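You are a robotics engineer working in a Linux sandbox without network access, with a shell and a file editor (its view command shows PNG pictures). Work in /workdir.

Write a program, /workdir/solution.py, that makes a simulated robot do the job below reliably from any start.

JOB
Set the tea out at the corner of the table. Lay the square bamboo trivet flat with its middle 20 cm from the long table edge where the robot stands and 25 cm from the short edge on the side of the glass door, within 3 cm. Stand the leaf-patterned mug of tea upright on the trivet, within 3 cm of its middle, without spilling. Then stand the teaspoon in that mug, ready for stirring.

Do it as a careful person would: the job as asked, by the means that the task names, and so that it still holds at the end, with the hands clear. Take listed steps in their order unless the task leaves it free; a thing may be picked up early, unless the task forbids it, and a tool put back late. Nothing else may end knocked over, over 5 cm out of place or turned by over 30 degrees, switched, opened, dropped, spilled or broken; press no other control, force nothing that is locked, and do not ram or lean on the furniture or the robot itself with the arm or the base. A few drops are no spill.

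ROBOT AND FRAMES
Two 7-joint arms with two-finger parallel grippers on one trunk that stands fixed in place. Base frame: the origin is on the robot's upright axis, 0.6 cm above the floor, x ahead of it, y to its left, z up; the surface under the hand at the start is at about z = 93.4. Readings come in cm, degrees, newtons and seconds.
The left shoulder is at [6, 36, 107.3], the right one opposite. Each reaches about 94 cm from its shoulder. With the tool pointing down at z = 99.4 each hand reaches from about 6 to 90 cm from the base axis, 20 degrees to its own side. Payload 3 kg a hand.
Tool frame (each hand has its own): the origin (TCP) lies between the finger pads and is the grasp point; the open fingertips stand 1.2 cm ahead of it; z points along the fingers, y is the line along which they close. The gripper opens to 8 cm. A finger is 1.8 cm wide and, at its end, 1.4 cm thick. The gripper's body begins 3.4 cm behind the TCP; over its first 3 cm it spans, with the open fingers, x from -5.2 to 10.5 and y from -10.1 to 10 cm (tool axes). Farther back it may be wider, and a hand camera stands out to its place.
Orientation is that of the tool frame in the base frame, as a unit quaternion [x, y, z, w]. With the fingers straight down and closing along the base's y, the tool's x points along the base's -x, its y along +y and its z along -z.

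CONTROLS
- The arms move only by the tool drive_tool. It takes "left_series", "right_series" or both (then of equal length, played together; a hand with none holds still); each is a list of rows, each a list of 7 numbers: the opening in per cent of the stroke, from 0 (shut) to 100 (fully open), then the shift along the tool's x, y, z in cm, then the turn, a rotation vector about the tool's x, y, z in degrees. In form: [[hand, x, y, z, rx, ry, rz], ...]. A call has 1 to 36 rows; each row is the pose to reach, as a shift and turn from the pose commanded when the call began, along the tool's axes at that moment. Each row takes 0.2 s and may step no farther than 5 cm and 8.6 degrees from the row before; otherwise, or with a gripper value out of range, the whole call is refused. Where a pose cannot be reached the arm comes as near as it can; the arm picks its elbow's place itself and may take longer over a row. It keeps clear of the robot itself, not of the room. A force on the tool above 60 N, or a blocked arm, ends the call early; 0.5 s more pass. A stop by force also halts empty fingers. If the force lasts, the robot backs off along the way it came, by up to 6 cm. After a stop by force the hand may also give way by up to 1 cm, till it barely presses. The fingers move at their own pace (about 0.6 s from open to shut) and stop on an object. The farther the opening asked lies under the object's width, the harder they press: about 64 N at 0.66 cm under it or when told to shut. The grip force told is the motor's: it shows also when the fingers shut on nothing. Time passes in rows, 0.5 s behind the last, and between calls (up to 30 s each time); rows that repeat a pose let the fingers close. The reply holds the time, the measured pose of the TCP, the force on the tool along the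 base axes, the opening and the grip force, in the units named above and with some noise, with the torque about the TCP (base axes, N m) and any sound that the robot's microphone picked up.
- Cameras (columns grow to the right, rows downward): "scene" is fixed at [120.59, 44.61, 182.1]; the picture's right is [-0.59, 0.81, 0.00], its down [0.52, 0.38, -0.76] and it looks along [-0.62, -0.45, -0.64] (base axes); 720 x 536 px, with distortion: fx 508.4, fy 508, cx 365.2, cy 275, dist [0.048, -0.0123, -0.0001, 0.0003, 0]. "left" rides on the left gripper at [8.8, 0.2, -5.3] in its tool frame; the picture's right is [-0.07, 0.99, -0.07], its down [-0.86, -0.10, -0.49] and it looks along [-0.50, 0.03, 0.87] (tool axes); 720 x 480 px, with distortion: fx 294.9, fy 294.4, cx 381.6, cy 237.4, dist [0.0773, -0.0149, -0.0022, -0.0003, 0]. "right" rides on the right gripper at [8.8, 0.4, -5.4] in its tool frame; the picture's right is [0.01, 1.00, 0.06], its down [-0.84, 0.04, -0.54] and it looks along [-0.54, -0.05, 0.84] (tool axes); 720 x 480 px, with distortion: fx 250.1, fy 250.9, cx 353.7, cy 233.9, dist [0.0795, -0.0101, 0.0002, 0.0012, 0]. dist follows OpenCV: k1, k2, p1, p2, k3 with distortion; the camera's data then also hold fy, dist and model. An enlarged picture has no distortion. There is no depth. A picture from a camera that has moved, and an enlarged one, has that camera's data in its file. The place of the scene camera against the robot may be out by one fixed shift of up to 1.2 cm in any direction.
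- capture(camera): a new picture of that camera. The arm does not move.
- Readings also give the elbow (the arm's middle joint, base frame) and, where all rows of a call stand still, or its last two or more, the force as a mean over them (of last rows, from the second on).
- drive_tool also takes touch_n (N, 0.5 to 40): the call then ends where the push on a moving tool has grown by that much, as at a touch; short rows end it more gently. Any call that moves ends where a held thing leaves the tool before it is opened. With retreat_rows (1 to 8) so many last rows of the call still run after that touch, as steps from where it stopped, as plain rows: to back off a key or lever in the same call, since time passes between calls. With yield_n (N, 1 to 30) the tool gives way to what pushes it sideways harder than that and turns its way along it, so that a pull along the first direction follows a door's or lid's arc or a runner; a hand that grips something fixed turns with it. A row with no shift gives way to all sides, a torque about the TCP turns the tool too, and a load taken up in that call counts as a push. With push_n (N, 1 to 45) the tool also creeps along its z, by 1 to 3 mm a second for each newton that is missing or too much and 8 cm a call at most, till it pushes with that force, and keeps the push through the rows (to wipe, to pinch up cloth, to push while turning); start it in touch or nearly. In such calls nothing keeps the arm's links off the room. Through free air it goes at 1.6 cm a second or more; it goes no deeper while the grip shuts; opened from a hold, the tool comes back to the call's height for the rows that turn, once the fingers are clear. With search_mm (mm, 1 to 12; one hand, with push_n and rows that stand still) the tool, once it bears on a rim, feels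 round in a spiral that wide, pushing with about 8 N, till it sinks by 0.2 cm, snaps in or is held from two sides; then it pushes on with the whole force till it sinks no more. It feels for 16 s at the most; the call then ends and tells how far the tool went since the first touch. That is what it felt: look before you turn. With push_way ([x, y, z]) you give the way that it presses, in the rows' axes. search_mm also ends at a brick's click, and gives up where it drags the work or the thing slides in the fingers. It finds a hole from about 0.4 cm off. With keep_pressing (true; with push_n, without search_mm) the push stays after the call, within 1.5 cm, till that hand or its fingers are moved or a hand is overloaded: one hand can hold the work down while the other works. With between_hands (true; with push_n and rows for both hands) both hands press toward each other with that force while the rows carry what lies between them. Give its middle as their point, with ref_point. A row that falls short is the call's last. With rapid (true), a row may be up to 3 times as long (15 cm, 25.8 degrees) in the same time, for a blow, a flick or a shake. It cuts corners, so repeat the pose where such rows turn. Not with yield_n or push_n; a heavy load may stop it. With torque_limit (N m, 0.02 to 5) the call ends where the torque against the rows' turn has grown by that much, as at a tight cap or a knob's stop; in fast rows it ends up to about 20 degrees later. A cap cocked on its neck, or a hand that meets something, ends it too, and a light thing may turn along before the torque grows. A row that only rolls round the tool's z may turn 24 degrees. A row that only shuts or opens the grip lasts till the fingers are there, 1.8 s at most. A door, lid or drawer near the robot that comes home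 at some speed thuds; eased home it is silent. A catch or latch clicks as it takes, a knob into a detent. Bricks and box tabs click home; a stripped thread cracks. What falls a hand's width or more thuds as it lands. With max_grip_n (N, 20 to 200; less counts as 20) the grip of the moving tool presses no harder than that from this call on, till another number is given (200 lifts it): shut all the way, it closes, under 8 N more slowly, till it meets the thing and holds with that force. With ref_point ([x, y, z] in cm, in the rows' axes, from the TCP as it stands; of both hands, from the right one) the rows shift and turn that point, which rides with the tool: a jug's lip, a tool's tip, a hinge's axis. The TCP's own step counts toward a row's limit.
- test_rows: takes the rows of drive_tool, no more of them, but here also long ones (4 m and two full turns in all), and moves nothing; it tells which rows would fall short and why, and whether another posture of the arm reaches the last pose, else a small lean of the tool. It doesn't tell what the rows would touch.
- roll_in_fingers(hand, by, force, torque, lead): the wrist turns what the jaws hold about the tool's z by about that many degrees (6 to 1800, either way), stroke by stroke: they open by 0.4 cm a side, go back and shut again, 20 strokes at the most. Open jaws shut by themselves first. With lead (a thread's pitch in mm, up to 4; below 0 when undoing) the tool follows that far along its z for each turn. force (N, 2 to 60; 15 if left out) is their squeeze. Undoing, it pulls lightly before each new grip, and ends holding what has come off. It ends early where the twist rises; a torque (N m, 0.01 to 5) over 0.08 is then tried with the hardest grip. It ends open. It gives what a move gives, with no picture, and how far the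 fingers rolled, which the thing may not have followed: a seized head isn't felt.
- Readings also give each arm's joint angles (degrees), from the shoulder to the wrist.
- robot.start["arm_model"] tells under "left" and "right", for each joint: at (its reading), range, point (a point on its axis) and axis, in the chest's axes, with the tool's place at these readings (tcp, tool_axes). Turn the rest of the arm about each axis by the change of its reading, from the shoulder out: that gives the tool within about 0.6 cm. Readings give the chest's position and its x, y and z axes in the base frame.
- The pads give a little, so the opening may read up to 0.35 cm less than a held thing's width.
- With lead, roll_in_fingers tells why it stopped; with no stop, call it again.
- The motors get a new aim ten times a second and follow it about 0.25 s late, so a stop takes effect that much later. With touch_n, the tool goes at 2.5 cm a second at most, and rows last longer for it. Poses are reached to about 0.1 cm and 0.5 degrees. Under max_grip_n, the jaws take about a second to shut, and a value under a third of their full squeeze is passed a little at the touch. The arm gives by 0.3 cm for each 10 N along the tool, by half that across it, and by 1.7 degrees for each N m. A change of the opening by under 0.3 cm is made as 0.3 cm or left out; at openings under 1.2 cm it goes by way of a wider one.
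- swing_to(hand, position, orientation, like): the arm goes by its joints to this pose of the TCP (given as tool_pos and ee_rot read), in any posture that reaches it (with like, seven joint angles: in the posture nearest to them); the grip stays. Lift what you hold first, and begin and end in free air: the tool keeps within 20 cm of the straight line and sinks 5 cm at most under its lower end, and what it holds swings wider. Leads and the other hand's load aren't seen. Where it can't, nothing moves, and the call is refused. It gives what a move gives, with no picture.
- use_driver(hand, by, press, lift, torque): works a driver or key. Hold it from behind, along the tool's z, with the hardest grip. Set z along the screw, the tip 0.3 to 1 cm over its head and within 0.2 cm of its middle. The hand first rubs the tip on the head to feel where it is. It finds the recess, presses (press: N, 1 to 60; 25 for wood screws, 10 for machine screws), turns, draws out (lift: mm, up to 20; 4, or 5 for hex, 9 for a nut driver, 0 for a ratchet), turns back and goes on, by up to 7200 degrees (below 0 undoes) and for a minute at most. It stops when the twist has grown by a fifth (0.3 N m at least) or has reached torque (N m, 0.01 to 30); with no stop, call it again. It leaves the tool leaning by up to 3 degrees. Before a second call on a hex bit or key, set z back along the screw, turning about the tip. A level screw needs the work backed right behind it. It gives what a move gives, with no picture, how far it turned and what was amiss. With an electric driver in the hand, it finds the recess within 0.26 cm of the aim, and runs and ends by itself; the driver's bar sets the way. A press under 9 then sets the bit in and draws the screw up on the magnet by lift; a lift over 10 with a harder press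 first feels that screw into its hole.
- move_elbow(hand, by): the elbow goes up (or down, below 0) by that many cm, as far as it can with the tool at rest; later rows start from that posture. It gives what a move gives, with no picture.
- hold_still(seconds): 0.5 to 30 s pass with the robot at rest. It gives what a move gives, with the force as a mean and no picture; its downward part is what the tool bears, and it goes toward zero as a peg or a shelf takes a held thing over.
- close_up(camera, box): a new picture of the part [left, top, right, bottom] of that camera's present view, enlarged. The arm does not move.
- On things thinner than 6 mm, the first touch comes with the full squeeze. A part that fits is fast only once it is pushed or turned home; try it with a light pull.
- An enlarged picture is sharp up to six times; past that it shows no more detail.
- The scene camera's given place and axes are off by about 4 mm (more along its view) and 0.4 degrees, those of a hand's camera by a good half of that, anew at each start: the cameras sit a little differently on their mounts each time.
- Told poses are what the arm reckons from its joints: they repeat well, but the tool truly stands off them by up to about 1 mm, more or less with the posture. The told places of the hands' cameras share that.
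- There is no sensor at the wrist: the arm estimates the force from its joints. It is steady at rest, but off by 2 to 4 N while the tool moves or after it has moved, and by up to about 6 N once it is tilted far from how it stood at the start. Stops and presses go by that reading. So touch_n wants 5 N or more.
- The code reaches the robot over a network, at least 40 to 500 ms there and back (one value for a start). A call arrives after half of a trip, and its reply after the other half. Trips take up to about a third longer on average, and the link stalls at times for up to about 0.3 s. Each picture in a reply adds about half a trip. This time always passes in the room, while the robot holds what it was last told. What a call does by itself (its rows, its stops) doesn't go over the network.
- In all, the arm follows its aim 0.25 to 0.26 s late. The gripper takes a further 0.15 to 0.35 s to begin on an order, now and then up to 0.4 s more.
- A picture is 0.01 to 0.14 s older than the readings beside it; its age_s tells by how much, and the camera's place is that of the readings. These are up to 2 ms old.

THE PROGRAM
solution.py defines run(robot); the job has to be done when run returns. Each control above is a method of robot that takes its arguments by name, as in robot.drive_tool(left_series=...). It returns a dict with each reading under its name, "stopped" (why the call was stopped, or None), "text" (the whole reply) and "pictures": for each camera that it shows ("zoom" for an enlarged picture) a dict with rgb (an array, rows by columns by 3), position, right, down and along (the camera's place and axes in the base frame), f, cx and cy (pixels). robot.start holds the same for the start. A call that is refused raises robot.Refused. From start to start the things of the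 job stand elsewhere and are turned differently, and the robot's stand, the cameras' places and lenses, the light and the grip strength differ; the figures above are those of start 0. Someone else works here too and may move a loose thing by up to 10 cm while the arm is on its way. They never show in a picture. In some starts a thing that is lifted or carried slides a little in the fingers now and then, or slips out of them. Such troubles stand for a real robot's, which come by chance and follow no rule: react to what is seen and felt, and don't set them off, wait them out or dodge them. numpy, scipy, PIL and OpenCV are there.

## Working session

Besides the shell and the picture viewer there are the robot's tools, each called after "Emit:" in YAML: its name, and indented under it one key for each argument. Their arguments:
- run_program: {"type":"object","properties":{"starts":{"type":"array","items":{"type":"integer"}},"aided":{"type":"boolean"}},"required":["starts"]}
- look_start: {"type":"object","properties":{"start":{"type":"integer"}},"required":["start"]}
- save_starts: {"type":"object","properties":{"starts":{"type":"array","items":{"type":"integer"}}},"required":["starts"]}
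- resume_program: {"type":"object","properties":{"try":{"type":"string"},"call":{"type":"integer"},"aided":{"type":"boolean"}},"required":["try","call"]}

Start 0 reads:
clock: 0.0
left_tool_pos: [54.09, 18.55, 121.31]
left_ee_rot: [0.0, 1.0, 0.0, 0.0]
left_force: [0.0, 0.0, 0.0]
left_wrist_torque: [0.0, 0.0, 0.0]
left_finger_gap: 8.0
left_grasp_force: 0.0
left_joint angles: [12.3, -9.2, 7.0, 108.0, 1.1, 81.1, 19.0]
left_elbow: [8.81, 34.42, 139.81]
right_tool_pos: [60.35, -23.36, 121.46]
right_ee_rot: [0.0, 1.0, 0.0, 0.0]
right_force: [0.0, 0.0, 0.0]
right_wrist_torque: [0.0, 0.0, 0.0]
right_finger_gap: 8.0
right_grasp_force: 0.0
right_joint angles: [8.0, -0.7, 5.0, 98.2, 0.1, 82.5, 13.0]
right_elbow: [13.6, -34.21, 139.0]
chest position: [0.01, -0.02, 107.3]
chest axes: [[1.0, 0.0002, 0.0], [-0.0002, 1.0, 0.0], [0.0, 0.0, 1.0]]
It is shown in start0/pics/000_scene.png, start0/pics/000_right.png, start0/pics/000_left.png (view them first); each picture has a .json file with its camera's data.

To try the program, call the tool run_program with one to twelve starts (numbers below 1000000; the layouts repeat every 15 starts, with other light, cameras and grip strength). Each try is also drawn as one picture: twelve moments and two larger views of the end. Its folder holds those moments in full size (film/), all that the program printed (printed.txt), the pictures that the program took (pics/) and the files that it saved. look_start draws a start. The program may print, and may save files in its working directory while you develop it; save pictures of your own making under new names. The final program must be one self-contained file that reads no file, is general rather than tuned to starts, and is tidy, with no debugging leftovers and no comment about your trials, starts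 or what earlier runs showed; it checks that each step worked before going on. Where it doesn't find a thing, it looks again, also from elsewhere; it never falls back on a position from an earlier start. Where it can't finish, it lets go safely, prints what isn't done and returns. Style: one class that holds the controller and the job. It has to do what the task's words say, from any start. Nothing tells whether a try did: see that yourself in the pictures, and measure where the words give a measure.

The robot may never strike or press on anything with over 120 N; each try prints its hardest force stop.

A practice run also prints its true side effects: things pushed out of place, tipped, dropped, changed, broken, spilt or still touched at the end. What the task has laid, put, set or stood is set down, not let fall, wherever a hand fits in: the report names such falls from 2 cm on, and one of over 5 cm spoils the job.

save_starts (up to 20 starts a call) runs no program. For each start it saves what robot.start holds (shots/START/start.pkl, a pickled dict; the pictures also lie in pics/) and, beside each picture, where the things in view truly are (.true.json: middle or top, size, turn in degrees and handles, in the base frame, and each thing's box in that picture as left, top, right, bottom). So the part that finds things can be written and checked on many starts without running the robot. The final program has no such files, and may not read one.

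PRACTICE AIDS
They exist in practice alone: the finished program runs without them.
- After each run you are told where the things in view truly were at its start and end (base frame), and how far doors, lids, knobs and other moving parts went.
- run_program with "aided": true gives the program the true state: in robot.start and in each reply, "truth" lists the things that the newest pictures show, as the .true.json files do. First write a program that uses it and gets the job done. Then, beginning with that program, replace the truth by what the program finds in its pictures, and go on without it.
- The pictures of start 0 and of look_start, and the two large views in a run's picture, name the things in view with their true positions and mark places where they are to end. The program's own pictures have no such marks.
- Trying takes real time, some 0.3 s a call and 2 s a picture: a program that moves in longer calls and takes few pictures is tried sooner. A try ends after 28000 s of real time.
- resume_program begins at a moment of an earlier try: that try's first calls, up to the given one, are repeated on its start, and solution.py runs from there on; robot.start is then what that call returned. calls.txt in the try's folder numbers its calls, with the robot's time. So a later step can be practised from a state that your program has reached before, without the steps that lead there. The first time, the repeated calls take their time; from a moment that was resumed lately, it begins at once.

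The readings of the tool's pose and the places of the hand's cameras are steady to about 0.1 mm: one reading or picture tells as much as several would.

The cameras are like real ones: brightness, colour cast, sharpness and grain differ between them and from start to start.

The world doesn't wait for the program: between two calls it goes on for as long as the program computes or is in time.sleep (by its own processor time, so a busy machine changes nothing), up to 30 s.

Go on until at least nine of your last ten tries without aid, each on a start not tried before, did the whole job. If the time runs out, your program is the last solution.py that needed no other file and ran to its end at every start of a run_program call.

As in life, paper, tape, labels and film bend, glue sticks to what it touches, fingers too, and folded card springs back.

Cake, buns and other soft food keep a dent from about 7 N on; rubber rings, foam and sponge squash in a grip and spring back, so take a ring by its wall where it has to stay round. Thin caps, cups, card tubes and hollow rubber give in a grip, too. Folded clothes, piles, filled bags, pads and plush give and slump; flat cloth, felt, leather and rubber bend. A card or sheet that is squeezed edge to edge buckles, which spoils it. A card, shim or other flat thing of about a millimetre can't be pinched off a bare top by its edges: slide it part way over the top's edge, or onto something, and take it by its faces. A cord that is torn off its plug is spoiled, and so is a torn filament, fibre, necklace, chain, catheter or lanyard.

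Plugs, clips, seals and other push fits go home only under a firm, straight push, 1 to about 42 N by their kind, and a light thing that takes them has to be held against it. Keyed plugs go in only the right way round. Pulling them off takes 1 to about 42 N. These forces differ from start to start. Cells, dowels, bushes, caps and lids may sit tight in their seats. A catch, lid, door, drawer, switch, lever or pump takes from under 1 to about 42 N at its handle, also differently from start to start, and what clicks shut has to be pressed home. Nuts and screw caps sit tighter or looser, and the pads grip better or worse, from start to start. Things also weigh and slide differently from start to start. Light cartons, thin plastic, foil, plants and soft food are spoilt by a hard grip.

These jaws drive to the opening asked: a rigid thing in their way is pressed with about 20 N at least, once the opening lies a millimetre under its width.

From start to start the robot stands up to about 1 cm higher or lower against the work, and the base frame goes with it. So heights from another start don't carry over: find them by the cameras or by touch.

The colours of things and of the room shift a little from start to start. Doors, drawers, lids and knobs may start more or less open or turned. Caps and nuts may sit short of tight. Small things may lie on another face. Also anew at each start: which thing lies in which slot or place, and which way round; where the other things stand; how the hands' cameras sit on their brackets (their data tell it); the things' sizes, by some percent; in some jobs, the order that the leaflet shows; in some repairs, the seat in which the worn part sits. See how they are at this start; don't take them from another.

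```bash
cd /workdir; ls -laR . | head -50; cat start0/pics/*.json; nproc; python3 -c "import cv2, scipy, numpy; print(cv2.__version__, scipy.__version__, numpy.__version__)"; pip list 2>/dev/null
```

```text
.:
total 16
drwxr-xr-x  4 agent agent 4096 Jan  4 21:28 .
drwxr-xr-x 22 root  root  4096 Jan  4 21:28 ..
drwxr-xr-x  2 agent agent 4096 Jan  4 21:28 pics
drwxr-xr-x  3 agent agent 4096 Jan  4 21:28 start0

./pics:
total 8
drwxr-xr-x 2 agent agent 4096 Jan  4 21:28 .
drwxr-xr-x 4 agent agent 4096 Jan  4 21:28 ..

./start0:
total 12
drwxr-xr-x 3 agent agent 4096 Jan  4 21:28 .
drwxr-xr-x 4 agent agent 4096 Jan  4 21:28 ..
drwxr-xr-x 2 agent agent 4096 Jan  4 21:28 pics

./start0/pics:
total 1328
drwxr-xr-x 2 agent agent   4096 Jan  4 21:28 .
drwxr-xr-x 3 agent agent   4096 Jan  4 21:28 ..
-rw-r--r-- 1 agent agent    275 Jan  1  1970 000_left.json
-rw-r--r-- 1 agent agent 400774 Jan  1  1970 000_left.png
-rw-r--r-- 1 agent agent    273 Jan  1  1970 000_right.json
-rw-r--r-- 1 agent agent 419182 Jan  1  1970 000_right.png
-rw-r--r-- 1 agent agent    273 Jan  1  1970 000_scene.json
-rw-r--r-- 1 agent agent 513064 Jan  1  1970 000_scene.png
{"position": [45.3, 18.75, 126.67], "right": [0.0733, 0.9948, 0.0718], "down": [0.8634, -0.0993, 0.4947], "along": [0.4992, 0.0257, -0.8662], "f": 294.9, "cx": 381.6, "cy": 237.4, "fy": 294.4, "dist": [0.0773, -0.0149, -0.0022, -0.0003, 0], "model": "radial", "age_s": 0.036}{"position": [51.64, -22.9, 126.89], "right": [-0.0066, 0.998, -0.0625], "down": [0.8433, 0.0391, 0.536], "along": [0.5374, -0.0492, -0.842], "f": 250.1, "cx": 353.7, "cy": 233.9, "fy": 250.9, "dist": [0.0795, -0.0101, 0.0002, 0.0012, 0], "model": "radial", "age_s": 0.041}{"position": [120.59, 44.61, 182.1], "right": [-0.5921, 0.8059, 0.0], "down": [0.5197, 0.3819,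 -0.7642], "along": [-0.6159, -0.4525, -0.6449], "f": 508.4, "cx": 365.2, "cy": 275.0, "fy": 508.0, "dist": [0.048, -0.0123, -0.0001, 0.0003, 0], "model": "radial", "age_s": 0.04}2
4.12.0 1.16.1 2.3.5
```

View /workdir/start0/pics/000_scene.png

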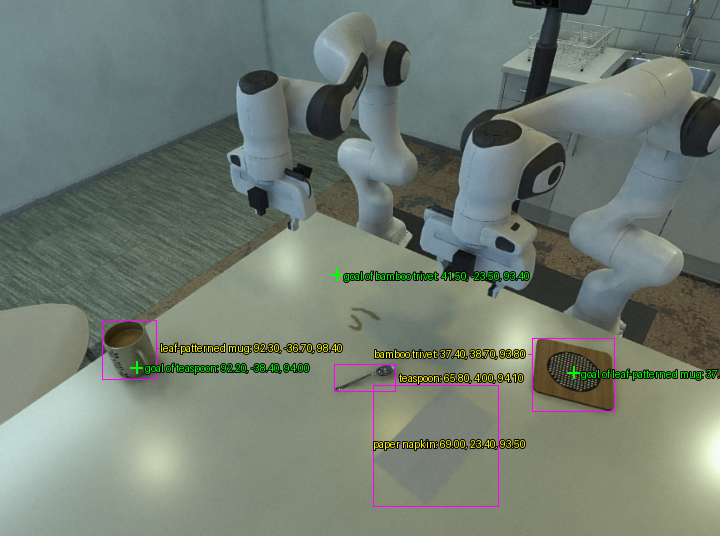

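View /workdir/start0/pics/000_right.png

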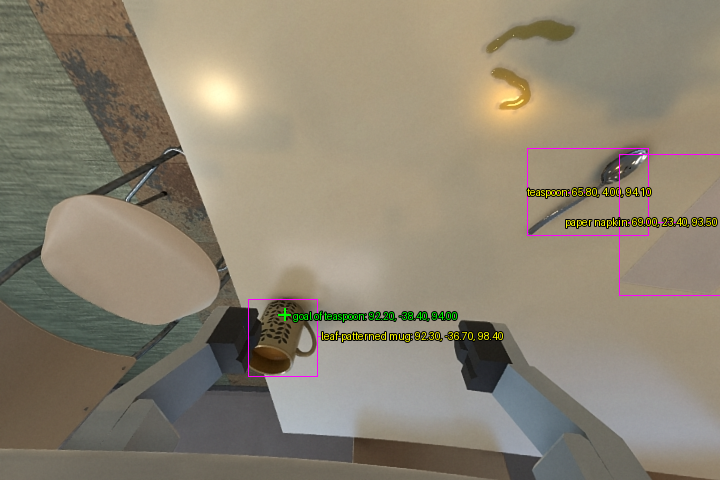

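View /workdir/start0/pics/000_left.png

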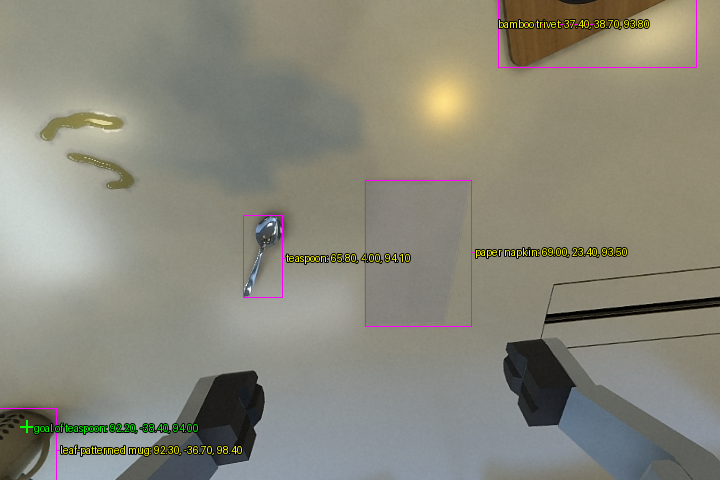

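Emit:
save_starts:
  starts: [0,1,2,3,4,5,6,7,8,9,10,11,12,13,14,15,16,17,18,19]

```text
shots/0: start.pkl, pics/000_scene.true.json, pics/000_right.true.json, pics/000_left.true.json
shots/1: start.pkl, pics/000_scene.true.json, pics/000_right.true.json, pics/000_left.true.json
shots/2: start.pkl, pics/000_scene.true.json, pics/000_right.true.json, pics/000_left.true.json
shots/3: start.pkl, pics/000_scene.true.json, pics/000_right.true.json, pics/000_left.true.json
shots/4: start.pkl, pics/000_scene.true.json, pics/000_right.true.json, pics/000_left.true.json
shots/5: start.pkl, pics/000_scene.true.json, pics/000_right.true.json, pics/000_left.true.json
shots/6: start.pkl, pics/000_scene.true.json, pics/000_right.true.json, pics/000_left.true.json
shots/7: start.pkl, pics/000_scene.true.json, pics/000_right.true.json, pics/000_left.true.json
shots/8: start.pkl, pics/000_scene.true.json, pics/000_right.true.json, pics/000_left.true.json
shots/9: start.pkl, pics/000_scene.true.json, pics/000_right.true.json, pics/000_left.true.json
shots/10: start.pkl, pics/000_scene.true.json, pics/000_right.true.json, pics/000_left.true.json
shots/11: start.pkl, pics/000_scene.true.json, pics/000_right.true.json, pics/000_left.true.json
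shots/12: start.pkl, pics/000_scene.true.json, pics/000_right.true.json, pics/000_left.true.json
shots/13: start.pkl, pics/000_scene.true.json, pics/000_right.true.json, pics/000_left.true.json
shots/14: start.pkl, pics/000_scene.true.json, pics/000_right.true.json, pics/000_left.true.json
shots/15: start.pkl, pics/000_scene.true.json, pics/000_right.true.json, pics/000_left.true.json
shots/16: start.pkl, pics/000_scene.true.json, pics/000_right.true.json, pics/000_left.true.json
shots/17: start.pkl, pics/000_scene.true.json, pics/000_right.true.json, pics/000_left.true.json
shots/18: start.pkl, pics/000_scene.true.json, pics/000_right.true.json, pics/000_left.true.json
shots/19: start.pkl, pics/000_scene.true.json, pics/000_right.true.json, pics/000_left.true.json
```

```bash
cd /workdir; ls -R shots | head -40; cat shots/0/pics/*true.json
```

```text
shots:
0
1
10
11
12
13
14
15
16
17
18
19
2
3
4
5
6
7
8
9

shots/0:
pics
start.pkl

shots/0/pics:
000_left.json
000_left.png
000_left.true.json
000_right.json
000_right.png
000_right.true.json
000_scene.json
000_scene.png
000_scene.true.json

shots/1:
pics
start.pkl
{"time_s": 0.0, "things": [{"name": "bamboo trivet", "centre": [37.4, 38.7, 93.8], "size": [15.8, 15.8, 0.8], "yaw": -72.0, "tilt": 0, "foot_top_z": [93.4, 94.2], "box": [498, -21, 696, 67]}, {"name": "table's near right corner", "top": [35.4, -18.7, 93.4], "size": [44.0, 20.0], "yaw": -89.0}, {"name": "leaf-patterned mug", "centre": [92.3, -36.7, 98.4], "size": [11.5, 8.0, 10.0], "yaw": -95.0, "tilt": 0, "foot_top_z": [93.4, 103.4], "handles": [[92.8, -31.6, 99.7]], "box": [-5, 408, 56, 494]}, {"name": "bamboo trivet", "top": [37.4, 38.7, 94.1], "size": [11.0, 11.0], "yaw": -70.0}, {"name": "teaspoon", "centre": [65.8, 4.0, 94.1], "size": [14.0, 2.9, 1.4], "yaw":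 149.0, "tilt": 0, "foot_top_z": [93.4, 94.8], "handles": [[67.5, 3.0, 94.1]], "box": [243, 215, 282, 297]}, {"name": "leaf mug", "top": [92.2, -38.4, 94.0], "size": [5.5, 5.5], "yaw": -95.0}, {"name": "paper napkin", "centre": [69.0, 23.4, 93.5], "corners": [[81.1, 28.5, 93.4], [58.0, 30.8, 93.6], [56.8, 18.3, 93.5], [79.9, 16.0, 93.4]], "top_z": 93.6, "own_corners": [[58.0, 30.8, 93.6], [56.8, 18.3, 93.5], [79.9, 16.0, 93.4], [81.1, 28.5, 93.4]], "lies_open": 1.0, "box": [365, 180, 471, 326]}]}{"time_s": 0.0, "things": [{"name": "bamboo trivet", "centre": [37.4, 38.7, 93.8], "size": [15.8, 15.8, 0.8], "yaw": -72.0, "tilt": 0, "foot_top_z": [93.4, 94.2]}, {"name": "table's near right corner", "top": [35.4, -18.7, 93.4], "size": [44.0, 20.0], "yaw": -89.0}, {"name": "leaf-patterned mug", "centre": [92.3, -36.7, 98.4], "size": [11.5, 8.0, 10.0], "yaw": -95.0, "tilt": 0, "foot_top_z": [93.4, 103.4], "handles": [[92.8, -31.6, 99.7]], "box": [248, 299, 317, 376]}, {"name": "bamboo trivet", "top": [37.4, 38.7, 94.1], "size": [11.0, 11.0], "yaw": -70.0}, {"name": "teaspoon", "centre": [65.8, 4.0, 94.1], "size": [14.0, 2.9, 1.4], "yaw": 149.0, "tilt": 0, "foot_top_z": [93.4, 94.8], "handles": [[67.5, 3.0, 94.1]], "box": [527, 148, 648, 235]}, {"name": "leaf mug", "top": [92.2, -38.4, 94.0], "size": [5.5, 5.5], "yaw": -95.0}, {"name": "paper napkin", "centre": [69.0, 23.4, 93.5], "corners": [[81.1, 28.5, 93.4], [58.0, 30.8, 93.6], [56.8, 18.3, 93.5], [79.9, 16.0, 93.4]], "top_z": 93.6, "own_corners": [[58.0, 30.8, 93.6], [56.8, 18.3, 93.5], [79.9, 16.0, 93.4], [81.1, 28.5, 93.4]], "lies_open": 1.0, "box": [619, 154, 743, 295]}]}{"time_s": 0.0, "things": [{"name": "bamboo trivet", "centre": [37.4, 38.7, 93.8], "size": [15.8, 15.8, 0.8], "yaw": -72.0, "tilt": 0, "foot_top_z": [93.4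, 94.2], "box": [532, 338, 614, 411]}, {"name": "table's near right corner", "top": [35.4, -18.7, 93.4], "size": [44.0, 20.0], "yaw": -89.0}, {"name": "leaf-patterned mug", "centre": [92.3, -36.7, 98.4], "size": [11.5, 8.0, 10.0], "yaw": -95.0, "tilt": 0, "foot_top_z": [93.4, 103.4], "handles": [[92.8, -31.6, 99.7]], "box": [102, 320, 156, 379]}, {"name": "bamboo trivet", "top": [37.4, 38.7, 94.1], "size": [11.0, 11.0], "yaw": -70.0}, {"name": "teaspoon", "centre": [65.8, 4.0, 94.1], "size": [14.0, 2.9, 1.4], "yaw": 149.0, "tilt": 0, "foot_top_z": [93.4, 94.8], "handles": [[67.5, 3.0, 94.1]], "box": [334, 364, 395, 391]}, {"name": "leaf mug", "top": [92.2, -38.4, 94.0], "size": [5.5, 5.5], "yaw": -95.0}, {"name": "paper napkin", "centre": [69.0, 23.4, 93.5], "corners": [[81.1, 28.5, 93.4], [58.0, 30.8, 93.6], [56.8, 18.3, 93.5], [79.9, 16.0, 93.4]], "top_z": 93.6, "own_corners": [[58.0, 30.8, 93.6], [56.8, 18.3, 93.5], [79.9, 16.0, 93.4], [81.1, 28.5, 93.4]], "lies_open": 1.0, "box": [373, 385, 498, 506]}]}
```

```bash
cd /workdir; cat > dump.py <<'E'
import json,sys,pickle
for s in map(int,sys.argv[1:]):
    d=json.load(open(f'shots/{s}/pics/000_scene.true.json'))
    st=pickle.load(open(f'shots/{s}/start.pkl','rb'))
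    print('---',s, st['left_tool_pos'],st['right_tool_pos'], st['pictures']['scene']['position'],st['pictures']['scene']['f'], st['pictures']['left']['f'],st['pictures']['right']['f'])
    for t in d['things']:
        t={k:v for k,v in t.items() if k not in('own_corners','corners','tilt')}
        print('  ',*t.values())
E
python3 dump.py $(seq 0 19)
python3 - <<'E'
import pickle
st=pickle.load(open('/workdir/shots/0/start.pkl','rb'))
for k,v in st.items():
    if k!='pictures': print(k,':',v)
for k,v in st['pictures'].items(): print(k,{a:b for a,b in v.items() if a!='rgb'})
E
python3 - <<'E'
import cv2,numpy as np
for g in range(3):
    ims=[cv2.imread(f'/workdir/shots/{s}/pics/000_scene.png') for s in range(g*6,g*6+6)]
    for i,im in enumerate(ims): cv2.putText(im,str(g*6+i),(10,30),0,1,(0,0,255),2)
    print([i.shape for i in ims])
    cv2.imwrite(f'/workdir/pics/m{g}.png',np.vstack([np.hstack(ims[:3]),np.hstack(ims[3:])]))
E
```

```text
--- 0 [54.09, 18.55, 121.31] [60.35, -23.36, 121.46] [120.59  44.61 182.1 ] 508.4 294.9 250.1
   bamboo trivet [37.4, 38.7, 93.8] [15.8, 15.8, 0.8] -72.0 [93.4, 94.2] [532, 338, 614, 411]
   table's near right corner [35.4, -18.7, 93.4] [44.0, 20.0] -89.0
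   leaf-patterned mug [92.3, -36.7, 98.4] [11.5, 8.0, 10.0] -95.0 [93.4, 103.4] [[92.8, -31.6, 99.7]] [102, 320, 156, 379]
   bamboo trivet [37.4, 38.7, 94.1] [11.0, 11.0] -70.0
   teaspoon [65.8, 4.0, 94.1] [14.0, 2.9, 1.4] 149.0 [93.4, 94.8] [[67.5, 3.0, 94.1]] [334, 364, 395, 391]
   leaf mug [92.2, -38.4, 94.0] [5.5, 5.5] -95.0
   paper napkin [69.0, 23.4, 93.5] 93.6 1.0 [373, 385, 498, 506]
--- 1 [61.85, 31.2, 121.3] [57.64, -29.24, 126.08] [137.88  -4.18 193.49] 728.7 260.3 266.6
   bamboo trivet [54.9, 15.9, 94.9] [15.8, 15.8, 0.8] 36.0 [94.5, 95.3] [380, 268, 499, 360]
   table's near right corner [36.4, -2.1, 94.5] [44.0, 20.0] -93.0
   leaf-patterned mug [76.3, -18.0, 99.5] [11.5, 8.0, 10.0] -80.0 [94.5, 104.5] [[75.5, -12.9, 100.8]] [193, 368, 274, 450]
   bamboo trivet [54.9, 15.9, 95.2] [11.0, 11.0] 38.0
   teaspoon [76.2, 4.3, 95.2] [14.0, 2.9, 1.4] -147.0 [94.5, 95.9] [[77.8, 5.4, 95.2]] [356, 384, 413, 451]
   paper napkin [72.7, 37.6, 94.5] 94.6 1.0 [544, 331, 639, 459]
--- 2 [58.3, 30.53, 116.04] [60.41, -15.93, 119.72] [153.57  53.97 185.22] 750.8 288.2 281.8
   bamboo trivet [41.0, 43.5, 93.6] [15.8, 15.8, 0.8] -3.0 [93.2, 94.0] [541, 306, 647, 382]
   table's near right corner [36.2, 2.2, 93.2] [44.0, 20.0] -83.0
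   leaf-patterned mug [87.1, -16.1, 98.2] [11.5, 8.0, 10.0] -81.0 [93.2, 103.2] [[86.3, -11.0, 99.5]] [127, 344, 201, 422]
   bamboo trivet [41.0, 43.5, 94.0] [11.0, 11.0] -1.0
   teaspoon [60.2, 1.8, 93.9] [14.0, 2.9, 1.4] -125.0 [93.2, 94.6] [[61.3, 3.4, 93.9]] [325, 315, 365, 363]
   leaf mug [87.4, -17.8, 93.8] [5.5, 5.5] -81.0
   paper napkin [65.5, 47.3, 93.3] 93.4 1.0 [525, 383, 640, 514]
--- 3 [61.02, 22.29, 117.48] [57.18, -24.74, 119.96] [ 55.34 -75.5  159.71] 656.5 269.8 315.4
   bamboo trivet [37.3, 24.9, 94.1] [15.8, 15.8, 0.8] -81.0 [93.7, 94.5] [244, 160, 335, 214]
   table's near right corner [41.5, -11.2, 93.7] [44.0, 20.0] -95.0
   leaf-patterned mug [68.6, -22.4, 98.7] [11.5, 8.0, 10.0] -96.0 [93.7, 103.7] [[69.1, -17.3, 100.0]] [454, 330, 538, 443]
   bamboo trivet [37.3, 24.9, 94.4] [11.0, 11.0] -79.0
   teaspoon [80.6, -4.4, 94.4] [14.0, 2.9, 1.4] 150.0 [93.7, 95.1] [[82.3, -5.3, 94.4]] [515, 285, 609, 330]
   leaf mug [68.4, -24.1, 94.3] [5.5, 5.5] -96.0
   paper napkin [79.4, 27.0, 93.7] 93.9 1.0 [462, 162, 589, 220]
--- 4 [60.42, 16.35, 126.56] [50.85, -24.63, 118.38] [107.55 -22.14 165.41] 532.2 284.8 265.7
   bamboo trivet [46.0, 8.6, 94.8] [15.8, 15.8, 0.8] -84.0 [94.4, 95.2] [347, 230, 458, 310]
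   table's near right corner [36.7, -3.5, 94.4] [44.0, 20.0] -90.0
   leaf-patterned mug [78.7, -8.7, 99.4] [11.5, 8.0, 10.0] -77.0 [94.4, 104.4] [[77.5, -3.7, 100.7]] [334, 402, 416, 496]
   bamboo trivet [46.0, 8.6, 95.2] [11.0, 11.0] -82.0
   teaspoon [58.9, -7.7, 95.1] [14.0, 2.9, 1.4] -24.0 [94.4, 95.9] [[57.1, -7.0, 95.1]] [326, 313, 345, 381]
   leaf mug [79.1, -10.3, 95.0] [5.5, 5.5] -77.0
   paper napkin [70.9, 38.0, 94.5] 94.6 1.0 [558, 273, 710, 398]
--- 5 [61.07, 32.24, 119.67] [58.28, -14.1, 117.2] [ 31.61 -75.08 163.68] 673.4 328.2 280.7
   bamboo trivet [32.8, 25.4, 94.0] [15.8, 15.8, 0.8] 125.0 [93.6, 94.4] [287, 77, 408, 151]
   table's near right corner [33.9, -22.4, 93.6] [44.0, 20.0] -88.0
   leaf-patterned mug [53.3, 0.7, 98.6] [11.5, 8.0, 10.0] -86.0 [93.6, 103.6] [[52.9, 5.8, 99.9]] [464, 139, 531, 230]
   bamboo trivet [32.8, 25.4, 94.4] [11.0, 11.0] 127.0
   teaspoon [34.9, -4.0, 94.3] [14.0, 2.9, 1.4] -173.0 [93.6, 95.0] [[36.8, -3.7, 94.3]] [320, 223, 415, 240]
   paper napkin [66.6, 20.3, 93.7] 93.8 1.0 [475, 101, 595, 146]
--- 6 [49.37, 26.21, 119.76] [55.77, -9.96, 123.62] [ 92.76 -31.84 168.3 ] 614.3 303.4 285.2
   bamboo trivet [48.6, 45.7, 94.8] [15.8, 15.8, 0.8] -91.0 [94.4, 95.2] [515, 183, 642, 266]
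   table's near right corner [35.1, 5.5, 94.4] [44.0, 20.0] -96.0
   leaf-patterned mug [52.1, -19.9, 99.5] [11.5, 8.0, 10.0] -89.0 [94.4, 104.5] [[52.0, -14.8, 100.7]] [195, 365, 287, 464]
   bamboo trivet [48.6, 45.7, 95.2] [11.0, 11.0] -89.0
   teaspoon [64.3, 0.2, 95.2] [14.0, 2.9, 1.4] 96.0 [94.4, 95.9] [[64.5, -1.7, 95.1]] [393, 385, 472, 454]
   paper napkin [73.7, 43.0, 94.5] 94.6 1.0 [612, 260, 733, 401]
--- 7 [56.45, 12.14, 125.65] [54.05, -27.63, 122.12] [105.75  -3.08 178.29] 557.0 282.1 284.0
   bamboo trivet [32.1, 42.7, 93.6] [15.8, 15.8, 0.8] 177.0 [93.2, 94.0] [562, 267, 660, 331]
   table's near right corner [33.5, -22.9, 93.2] [44.0, 20.0] -89.0
   leaf-patterned mug [57.4, -38.4, 98.2] [11.5, 8.0, 10.0] -90.0 [93.2, 103.2] [[57.4, -33.3, 99.5]] [110, 355, 193, 432]
   bamboo trivet [32.1, 42.7, 94.0] [11.0, 11.0] 179.0
   teaspoon [28.7, -15.1, 93.9] [14.0, 2.9, 1.4] -92.0 [93.2, 94.7] [[28.8, -13.2, 93.9]] [286, 275, 354, 286]
   paper napkin [67.4, 19.0, 93.3] 93.4 1.0 [477, 399, 570, 550]
--- 8 [45.56, 30.37, 123.4] [57.06, -18.96, 126.1] [110.43   1.57 173.85] 549.8 271.1 274.0
   bamboo trivet [25.7, 25.4, 94.6] [15.8, 15.8, 0.8] 6.0 [94.2, 95.0] [457, 221, 548, 277]
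   table's near right corner [36.9, -21.5, 94.2] [44.0, 20.0] -85.0
   leaf-patterned mug [73.7, 0.8, 99.2] [11.5, 8.0, 10.0] -103.0 [94.2, 104.2] [[74.8, 5.8, 100.5]] [330, 401, 412, 487]
   bamboo trivet [25.7, 25.4, 94.9] [11.0, 11.0] 8.0
   teaspoon [26.9, 6.8, 94.9] [14.0, 2.9, 1.4] -57.0 [94.2, 95.6] [[25.8, 8.4, 94.9]] [381, 236, 438, 259]
   leaf mug [73.3, -0.8, 94.8] [5.5, 5.5] -103.0
   paper napkin [67.8, 22.6, 94.3] 94.4 1.0 [470, 370, 570, 522]
--- 9 [59.71, 21.2, 122.61] [60.82, -26.44, 119.37] [108.16 -63.24 217.3 ] 577.0 285.7 296.0
   bamboo trivet [39.8, 32.7, 94.5] [15.8, 15.8, 0.8] 42.0 [94.1, 94.9] [451, 160, 509, 207]
   table's near right corner [36.8, -23.7, 94.1] [44.0, 20.0] -94.0
   leaf-patterned mug [87.8, -34.9, 99.1] [11.5, 8.0, 10.0] -103.0 [94.1, 104.1] [[88.9, -29.9, 100.4]] [396, 440, 450, 497]
   bamboo trivet [39.8, 32.7, 94.8] [11.0, 11.0] 44.0
   teaspoon [38.2, 3.6, 94.8] [14.0, 2.9, 1.4] -78.0 [94.1, 95.5] [[37.7, 5.5, 94.8]] [391, 216, 415, 243]
   leaf mug [87.4, -36.5, 94.7] [5.5, 5.5] -103.0
   paper napkin [74.1, 15.1, 94.1] 94.2 1.0 [484, 252, 583, 343]
--- 10 [50.79, 11.22, 115.18] [54.05, -34.31, 125.6] [138.21 -21.23 163.45] 586.2 272.9 287.2
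   bamboo trivet [36.1, 44.5, 93.8] [15.8, 15.8, 0.8] -93.0 [93.4, 94.2] [568, 215, 666, 258]
   table's near right corner [36.8, -21.8, 93.4] [44.0, 20.0] -94.0
   leaf-patterned mug [78.5, -44.5, 98.4] [11.5, 8.0, 10.0] -84.0 [93.4, 103.4] [[78.0, -39.4, 99.7]] [107, 361, 200, 452]
   bamboo trivet [36.1, 44.5, 94.1] [11.0, 11.0] -91.0
   teaspoon [28.3, -16.9, 94.1] [14.0, 2.9, 1.4] -80.0 [93.4, 94.8] [[28.0, -15.0, 94.1]] [301, 229, 363, 240]
   leaf mug [78.7, -46.2, 94.0] [5.5, 5.5] -84.0
   paper napkin [74.0, 17.0, 93.4] 93.6 1.0 [511, 322, 619, 431]
--- 11 [50.57, 10.76, 124.96] [57.67, -27.75, 117.12] [ 87.49  31.52 172.08] 734.9 258.1 309.7
   bamboo trivet [33.1, 13.5, 94.1] [15.8, 15.8, 0.8] -85.0 [93.7, 94.5] [411, 291, 567, 423]
   table's near right corner [40.1, -20.2, 93.7] [44.0, 20.0] -84.0
   leaf-patterned mug [58.5, -17.4, 98.7] [11.5, 8.0, 10.0] -102.0 [93.7, 103.7] [[59.6, -12.4, 100.0]] [117, 291, 201, 391]
   bamboo trivet [33.1, 13.5, 94.4] [11.0, 11.0] -83.0
   teaspoon [63.9, -3.5, 94.4] [14.0, 2.9, 1.4] -145.0 [93.7, 95.1] [[65.5, -2.4, 94.4]] [219, 407, 246, 523]
   leaf mug [58.1, -19.0, 94.3] [5.5, 5.5] -102.0
   paper napkin [70.3, 24.3, 93.8] 93.9 1.0 [399, 534, 451, 558]
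--- 12 [47.93, 40.62, 119.96] [61.13, -7.77, 119.39] [113.95 -54.33 201.31] 728.7 277.9 252.8
   bamboo trivet [53.2, 46.8, 93.9] [15.8, 15.8, 0.8] 164.0 [93.5, 94.3] [493, 204, 593, 271]
   table's near right corner [34.9, -15.5, 93.5] [44.0, 20.0] -85.0
   leaf-patterned mug [80.6, 6.0, 98.5] [11.5, 8.0, 10.0] -104.0 [93.5, 103.5] [[81.8, 11.0, 99.8]] [474, 382, 543, 457]
   bamboo trivet [53.2, 46.8, 94.2] [11.0, 11.0] 166.0
   teaspoon [60.9, -4.1, 94.2] [14.0, 2.9, 1.4] 119.0 [93.5, 94.9] [[61.9, -5.8, 94.1]] [368, 355, 401, 420]
   leaf mug [80.2, 4.4, 94.1] [5.5, 5.5] -104.0
   paper napkin [66.1, 28.4, 93.5] 93.6 1.0 [464, 266, 600, 373]
--- 13 [47.06, 12.11, 124.33] [53.84, -40.79, 116.22] [116.42  75.42 183.34] 728.7 252.8 280.6
   bamboo trivet [39.8, 24.3, 94.1] [15.8, 15.8, 0.8] 152.0 [93.7, 94.5] [427, 345, 545, 426]
   table's near right corner [41.8, -23.0, 93.7] [44.0, 20.0] -93.0
   leaf-patterned mug [64.7, -26.4, 98.7] [11.5, 8.0, 10.0] -93.0 [93.7, 103.7] [[65.0, -21.3, 100.0]] [161, 253, 211, 319]
   bamboo trivet [39.8, 24.3, 94.4] [11.0, 11.0] 154.0
   teaspoon [78.2, -15.8, 94.4] [14.0, 2.9, 1.4] -150.0 [93.7, 95.1] [[79.9, -14.8, 94.4]] [140, 343, 183, 400]
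   leaf mug [64.6, -28.1, 94.3] [5.5, 5.5] -93.0
   paper napkin [78.6, 16.3, 93.7] 93.8 1.0 [182, 426, 362, 539]
--- 14 [63.31, 23.15, 120.96] [53.47, -35.55, 125.38] [120.16  28.93 175.29] 565.8 302.7 295.1
   bamboo trivet [52.8, 39.5, 94.3] [15.8, 15.8, 0.8] 115.0 [93.9, 94.7] [523, 366, 639, 447]
   table's near right corner [36.4, -20.7, 93.9] [44.0, 20.0] -96.0
   leaf-patterned mug [71.3, -37.7, 98.9] [11.5, 8.0, 10.0] -81.0 [93.9, 103.9] [[70.5, -32.6, 100.2]] [95, 293, 163, 361]
   bamboo trivet [52.8, 39.5, 94.7] [11.0, 11.0] 117.0
   teaspoon [60.6, -8.9, 94.6] [14.0, 2.9, 1.4] -4.0 [93.9, 95.3] [[58.7, -8.8, 94.6]] [282, 328, 325, 377]
   paper napkin [75.1, 16.7, 94.0] 94.1 1.0 [330, 398, 479, 551]
--- 15 [57.1, 23.68, 122.38] [44.64, -26.19, 120.31] [127.46  31.4  181.97] 532.2 292.7 299.6
   bamboo trivet [37.4, 38.7, 93.8] [15.8, 15.8, 0.8] -72.0 [93.4, 94.2] [538, 318, 624, 384]
   table's near right corner [35.4, -18.7, 93.4] [44.0, 20.0] -89.0
   leaf-patterned mug [92.3, -36.8, 98.4] [11.5, 8.0, 10.0] -95.0 [93.4, 103.4] [[92.8, -31.7, 99.7]] [85, 345, 144, 410]
   bamboo trivet [37.4, 38.7, 94.1] [11.0, 11.0] -70.0
   teaspoon [65.8, 3.9, 94.1] [14.0, 2.9, 1.4] 149.0 [93.4, 94.8] [[67.5, 3.0, 94.1]] [344, 363, 404, 397]
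   leaf mug [92.2, -38.4, 94.0] [5.5, 5.5] -95.0
   paper napkin [69.0, 23.4, 93.5] 93.6 1.0 [400, 378, 516, 505]
--- 16 [56.74, 15.71, 121.59] [47.34, -20.92, 125.41] [115.78  36.46 152.82] 750.8 275.9 310.4
   bamboo trivet [54.9, 15.9, 94.9] [15.8, 15.8, 0.8] 36.0 [94.5, 95.3] [464, 349, 632, 454]
   table's near right corner [36.4, -2.1, 94.5] [44.0, 20.0] -93.0
   leaf-patterned mug [76.3, -18.0, 99.5] [11.5, 8.0, 10.0] -80.0 [94.5, 104.5] [[75.5, -12.9, 100.8]] [116, 294, 219, 410]
   bamboo trivet [54.9, 15.9, 95.2] [11.0, 11.0] 38.0
   teaspoon [76.2, 4.3, 95.2] [14.0, 2.9, 1.4] -147.0 [94.5, 95.9] [[77.8, 5.3, 95.2]] [331, 418, 359, 536]
   leaf mug [76.6, -19.6, 95.1] [5.5, 5.5] -80.0
   paper napkin [72.7, 37.6, 94.5] 94.6 1.0 [651, 505, 769, 558]
--- 17 [44.19, 32.18, 118.23] [56.18, -19.14, 115.44] [ 97.98  65.39 179.09] 570.7 291.3 308.2
   bamboo trivet [41.0, 43.5, 93.6] [15.8, 15.8, 0.8] -3.0 [93.2, 94.0] [465, 344, 594, 455]
   table's near right corner [36.2, 2.2, 93.2] [44.0, 20.0] -83.0
   leaf-patterned mug [87.1, -16.1, 98.2] [11.5, 8.0, 10.0] -81.0 [93.2, 103.2] [[86.3, -11.0, 99.5]] [79, 261, 140, 328]
   bamboo trivet [41.0, 43.5, 94.0] [11.0, 11.0] -1.0
   teaspoon [60.2, 1.8, 93.9] [14.0, 2.9, 1.4] -125.0 [93.2, 94.6] [[61.3, 3.4, 93.9]] [286, 276, 301, 333]
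   leaf mug [87.4, -17.8, 93.8] [5.5, 5.5] -81.0
   paper napkin [65.5, 47.3, 93.3] 93.4 1.0 [355, 430, 529, 537]
--- 18 [57.73, 24.06, 119.56] [54.68, -21.87, 115.85] [ 93.91  54.47 166.5 ] 616.3 299.2 257.4
   bamboo trivet [37.3, 24.9, 94.1] [15.8, 15.8, 0.8] -81.0 [93.7, 94.5] [428, 335, 566, 440]
   table's near right corner [41.5, -11.2, 93.7] [44.0, 20.0] -95.0
   leaf-patterned mug [68.6, -22.4, 98.7] [11.5, 8.0, 10.0] -96.0 [93.7, 103.7] [[69.1, -17.3, 100.0]] [104, 252, 170, 329]
   bamboo trivet [37.3, 24.9, 94.4] [11.0, 11.0] -79.0
   teaspoon [80.6, -4.4, 94.4] [14.0, 2.9, 1.4] 150.0 [93.7, 95.1] [[82.3, -5.3, 94.4]] [83, 409, 187, 440]
   paper napkin [79.4, 27.0, 93.7] 93.9 1.0 [268, 499, 371, 542]
--- 19 [59.13, 26.39, 126.34] [46.6, -28.7, 117.01] [115.3  -57.08 190.27] 736.0 286.1 291.5
   bamboo trivet [46.0, 8.6, 94.8] [15.8, 15.8, 0.8] -84.0 [94.4, 95.2] [326, 209, 441, 293]
   table's near right corner [36.7, -3.5, 94.4] [44.0, 20.0] -90.0
   leaf-patterned mug [78.7, -8.7, 99.4] [11.5, 8.0, 10.0] -77.0 [94.4, 104.4] [[77.5, -3.7, 100.7]] [411, 365, 475, 452]
   bamboo trivet [46.0, 8.6, 95.2] [11.0, 11.0] -82.0
   teaspoon [58.9, -7.7, 95.1] [14.0, 2.9, 1.4] -24.0 [94.4, 95.9] [[57.1, -6.9, 95.1]] [348, 306, 380, 369]
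   leaf mug [79.1, -10.3, 95.0] [5.5, 5.5] -77.0
   paper napkin [70.9, 38.1, 94.5] 94.6 1.0 [526, 200, 670, 303]
stopped : None
text : clock: 0.0
left_tool_pos: [54.09, 18.55, 121.31]
left_ee_rot: [0.0, 1.0, 0.0, 0.0]
left_force: [0.0, 0.0, 0.0]
left_wrist_torque: [0.0, 0.0, 0.0]
left_finger_gap: 8.0
left_grasp_force: 0.0
left_joint angles: [12.3, -9.2, 7.0, 108.0, 1.1, 81.1, 19.0]
left_elbow: [8.81, 34.42, 139.81]
right_tool_pos: [60.35, -23.36, 121.46]
right_ee_rot: [0.0, 1.0, 0.0, 0.0]
right_force: [0.0, 0.0, 0.0]
right_wrist_torque: [0.0, 0.0, 0.0]
right_finger_gap: 8.0
right_grasp_force: 0.0
right_joint angles: [8.0, -0.7, 5.0, 98.2, 0.1, 82.5, 13.0]
right_elbow: [13.6, -34.21, 139.0]
chest position: [0.01, -0.02, 107.3]
chest axes: [[1.0, 0.0002, 0.0], [-0.0002, 1.0, 0.0], [0.0, 0.0, 1.0]]
clock : 0.0
left_tool_pos : [54.09, 18.55, 121.31]
left_ee_rot : [0.0, 1.0, 0.0, 0.0]
left_force : [0.0, 0.0, 0.0]
left_wrist_torque : [0.0, 0.0, 0.0]
left_finger_gap : 8.0
left_grasp_force : 0.0
left_joint angles : [12.3, -9.2, 7.0, 108.0, 1.1, 81.1, 19.0]
left_elbow : [8.81, 34.42, 139.81]
right_tool_pos : [60.35, -23.36, 121.46]
right_ee_rot : [0.0, 1.0, 0.0, 0.0]
right_force : [0.0, 0.0, 0.0]
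right_wrist_torque : [0.0, 0.0, 0.0]
right_finger_gap : 8.0
right_grasp_force : 0.0
right_joint angles : [8.0, -0.7, 5.0, 98.2, 0.1, 82.5, 13.0]
right_elbow : [13.6, -34.21, 139.0]
chest position : [0.01, -0.02, 107.3]
chest axes : [[1.0, 0.0002, 0.0], [-0.0002, 1.0, 0.0], [0.0, 0.0, 1.0]]
arm_model : {'left': {'at': [12.31, -9.18, 7.01, 107.99, 1.11, 81.1, 19.05], 'range': [[-164.0, 164.0], [-99.0, 99.0], [-164.0, 164.0], [6.0, 174.0], [-164.0, 164.0], [-33.0, 179.0], [-209.0, 119.0]], 'point': [[6.0, 36.0, 0.0], [6.0, 36.0, 0.0], [1.08, 37.07, 31.2], [8.76, 34.37, 32.5], [45.77, 21.41, 34.72], [45.77, 21.41, 34.72], [54.09, 18.54, 24.03]], 'axis': [[0.0, 0.0, -1.0], [0.2132, 0.977, 0.0], [0.1558, -0.034, -0.9872], [0.3293, 0.944, 0.0195], [-0.9339, 0.3226, 0.1543], [0.3265, 0.9452, 0.0003], [-0.0004, -0.0002, 1.0]], 'slides': [False, False, False, False, False, False, False], 'tcp': [54.1, 18.54, 14.03], 'tool_axes': [[-1.0, 0.0002, -0.0004], [0.0002, 1.0, 0.0002], [0.0004, 0.0002, -1.0]]}, 'right': {'at': [8.04, -0.74, 4.99, 98.24, 0.06, 82.5, 13.02], 'range': [[-164.0, 164.0], [-99.0, 99.0], [-164.0, 164.0], [6.0, 174.0], [-164.0, 164.0], [-33.0, 179.0], [-209.0, 119.0]], 'point': [[6.0, -36.0, 0.0], [6.0, -36.0, 0.0], [5.6, -36.06, 31.6], [13.63, -34.2, 31.7], [51.77, -25.37, 34.86], [51.77, -25.37, 34.86], [60.35, -23.39, 24.16]], 'axis': [[0.0, 0.0, 1.0], [-0.1398, 0.9902, 0.0], [-0.0127, -0.0018, 0.9999], [-0.2255, 0.9743, -0.0011], [0.9659, 0.2234, -0.1307], [-0.2253, 0.9743, -0.0001], [-0.0001, -0.0002, -1.0]], 'slides': [False, False, False, False, False, False, False], 'tcp': [60.35, -23.39, 14.16], 'tool_axes': [[-1.0, 0.0, 0.0001], [0.0, 1.0, -0.0002], [-0.0001, -0.0002, -1.0]]}}
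scene {'position': array([120.59,  44.61, 182.1 ]), 'right': array([-0.5921,  0.8059,  0.    ]), 'down': array([ 0.5197,  0.3819, -0.7642]), 'along': array([-0.6159, -0.4525, -0.6449]), 'f': 508.4, 'cx': 365.2, 'cy': 275.0, 'fy': 508.0, 'dist': array([ 0.048 , -0.0123, -0.0001,  0.0003,  0.    ]), 'model': 'radial', 'age_s': 0.04}
right {'position': array([ 51.64, -22.9 , 126.89]), 'right': array([-0.0066,  0.998 , -0.0625]), 'down': array([0.8433, 0.0391, 0.536 ]), 'along': array([ 0.5374, -0.0492, -0.842 ]), 'f': 250.1, 'cx': 353.7, 'cy': 233.9, 'fy': 250.9, 'dist': array([ 0.0795, -0.0101,  0.0002,  0.0012,  0.    ]), 'model': 'radial', 'age_s': 0.041}
left {'position': array([ 45.3 ,  18.75, 126.67]), 'right': array([0.0733, 0.9948, 0.0718]), 'down': array([ 0.8634, -0.0993,  0.4947]), 'along': array([ 0.4992,  0.0257, -0.8662]), 'f': 294.9, 'cx': 381.6, 'cy': 237.4, 'fy': 294.4, 'dist': array([ 0.0773, -0.0149, -0.0022, -0.0003,  0.    ]), 'model': 'radial', 'age_s': 0.036}
[(536, 720, 3), (536, 720, 3), (536, 720, 3), (536, 720, 3), (536, 720, 3), (536, 720, 3)]
[(536, 720, 3), (536, 720, 3), (536, 720, 3), (536, 720, 3), (536, 720, 3), (536, 720, 3)]
[(536, 720, 3), (536, 720, 3), (536, 720, 3), (536, 720, 3), (536, 720, 3), (536, 720, 3)]
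```

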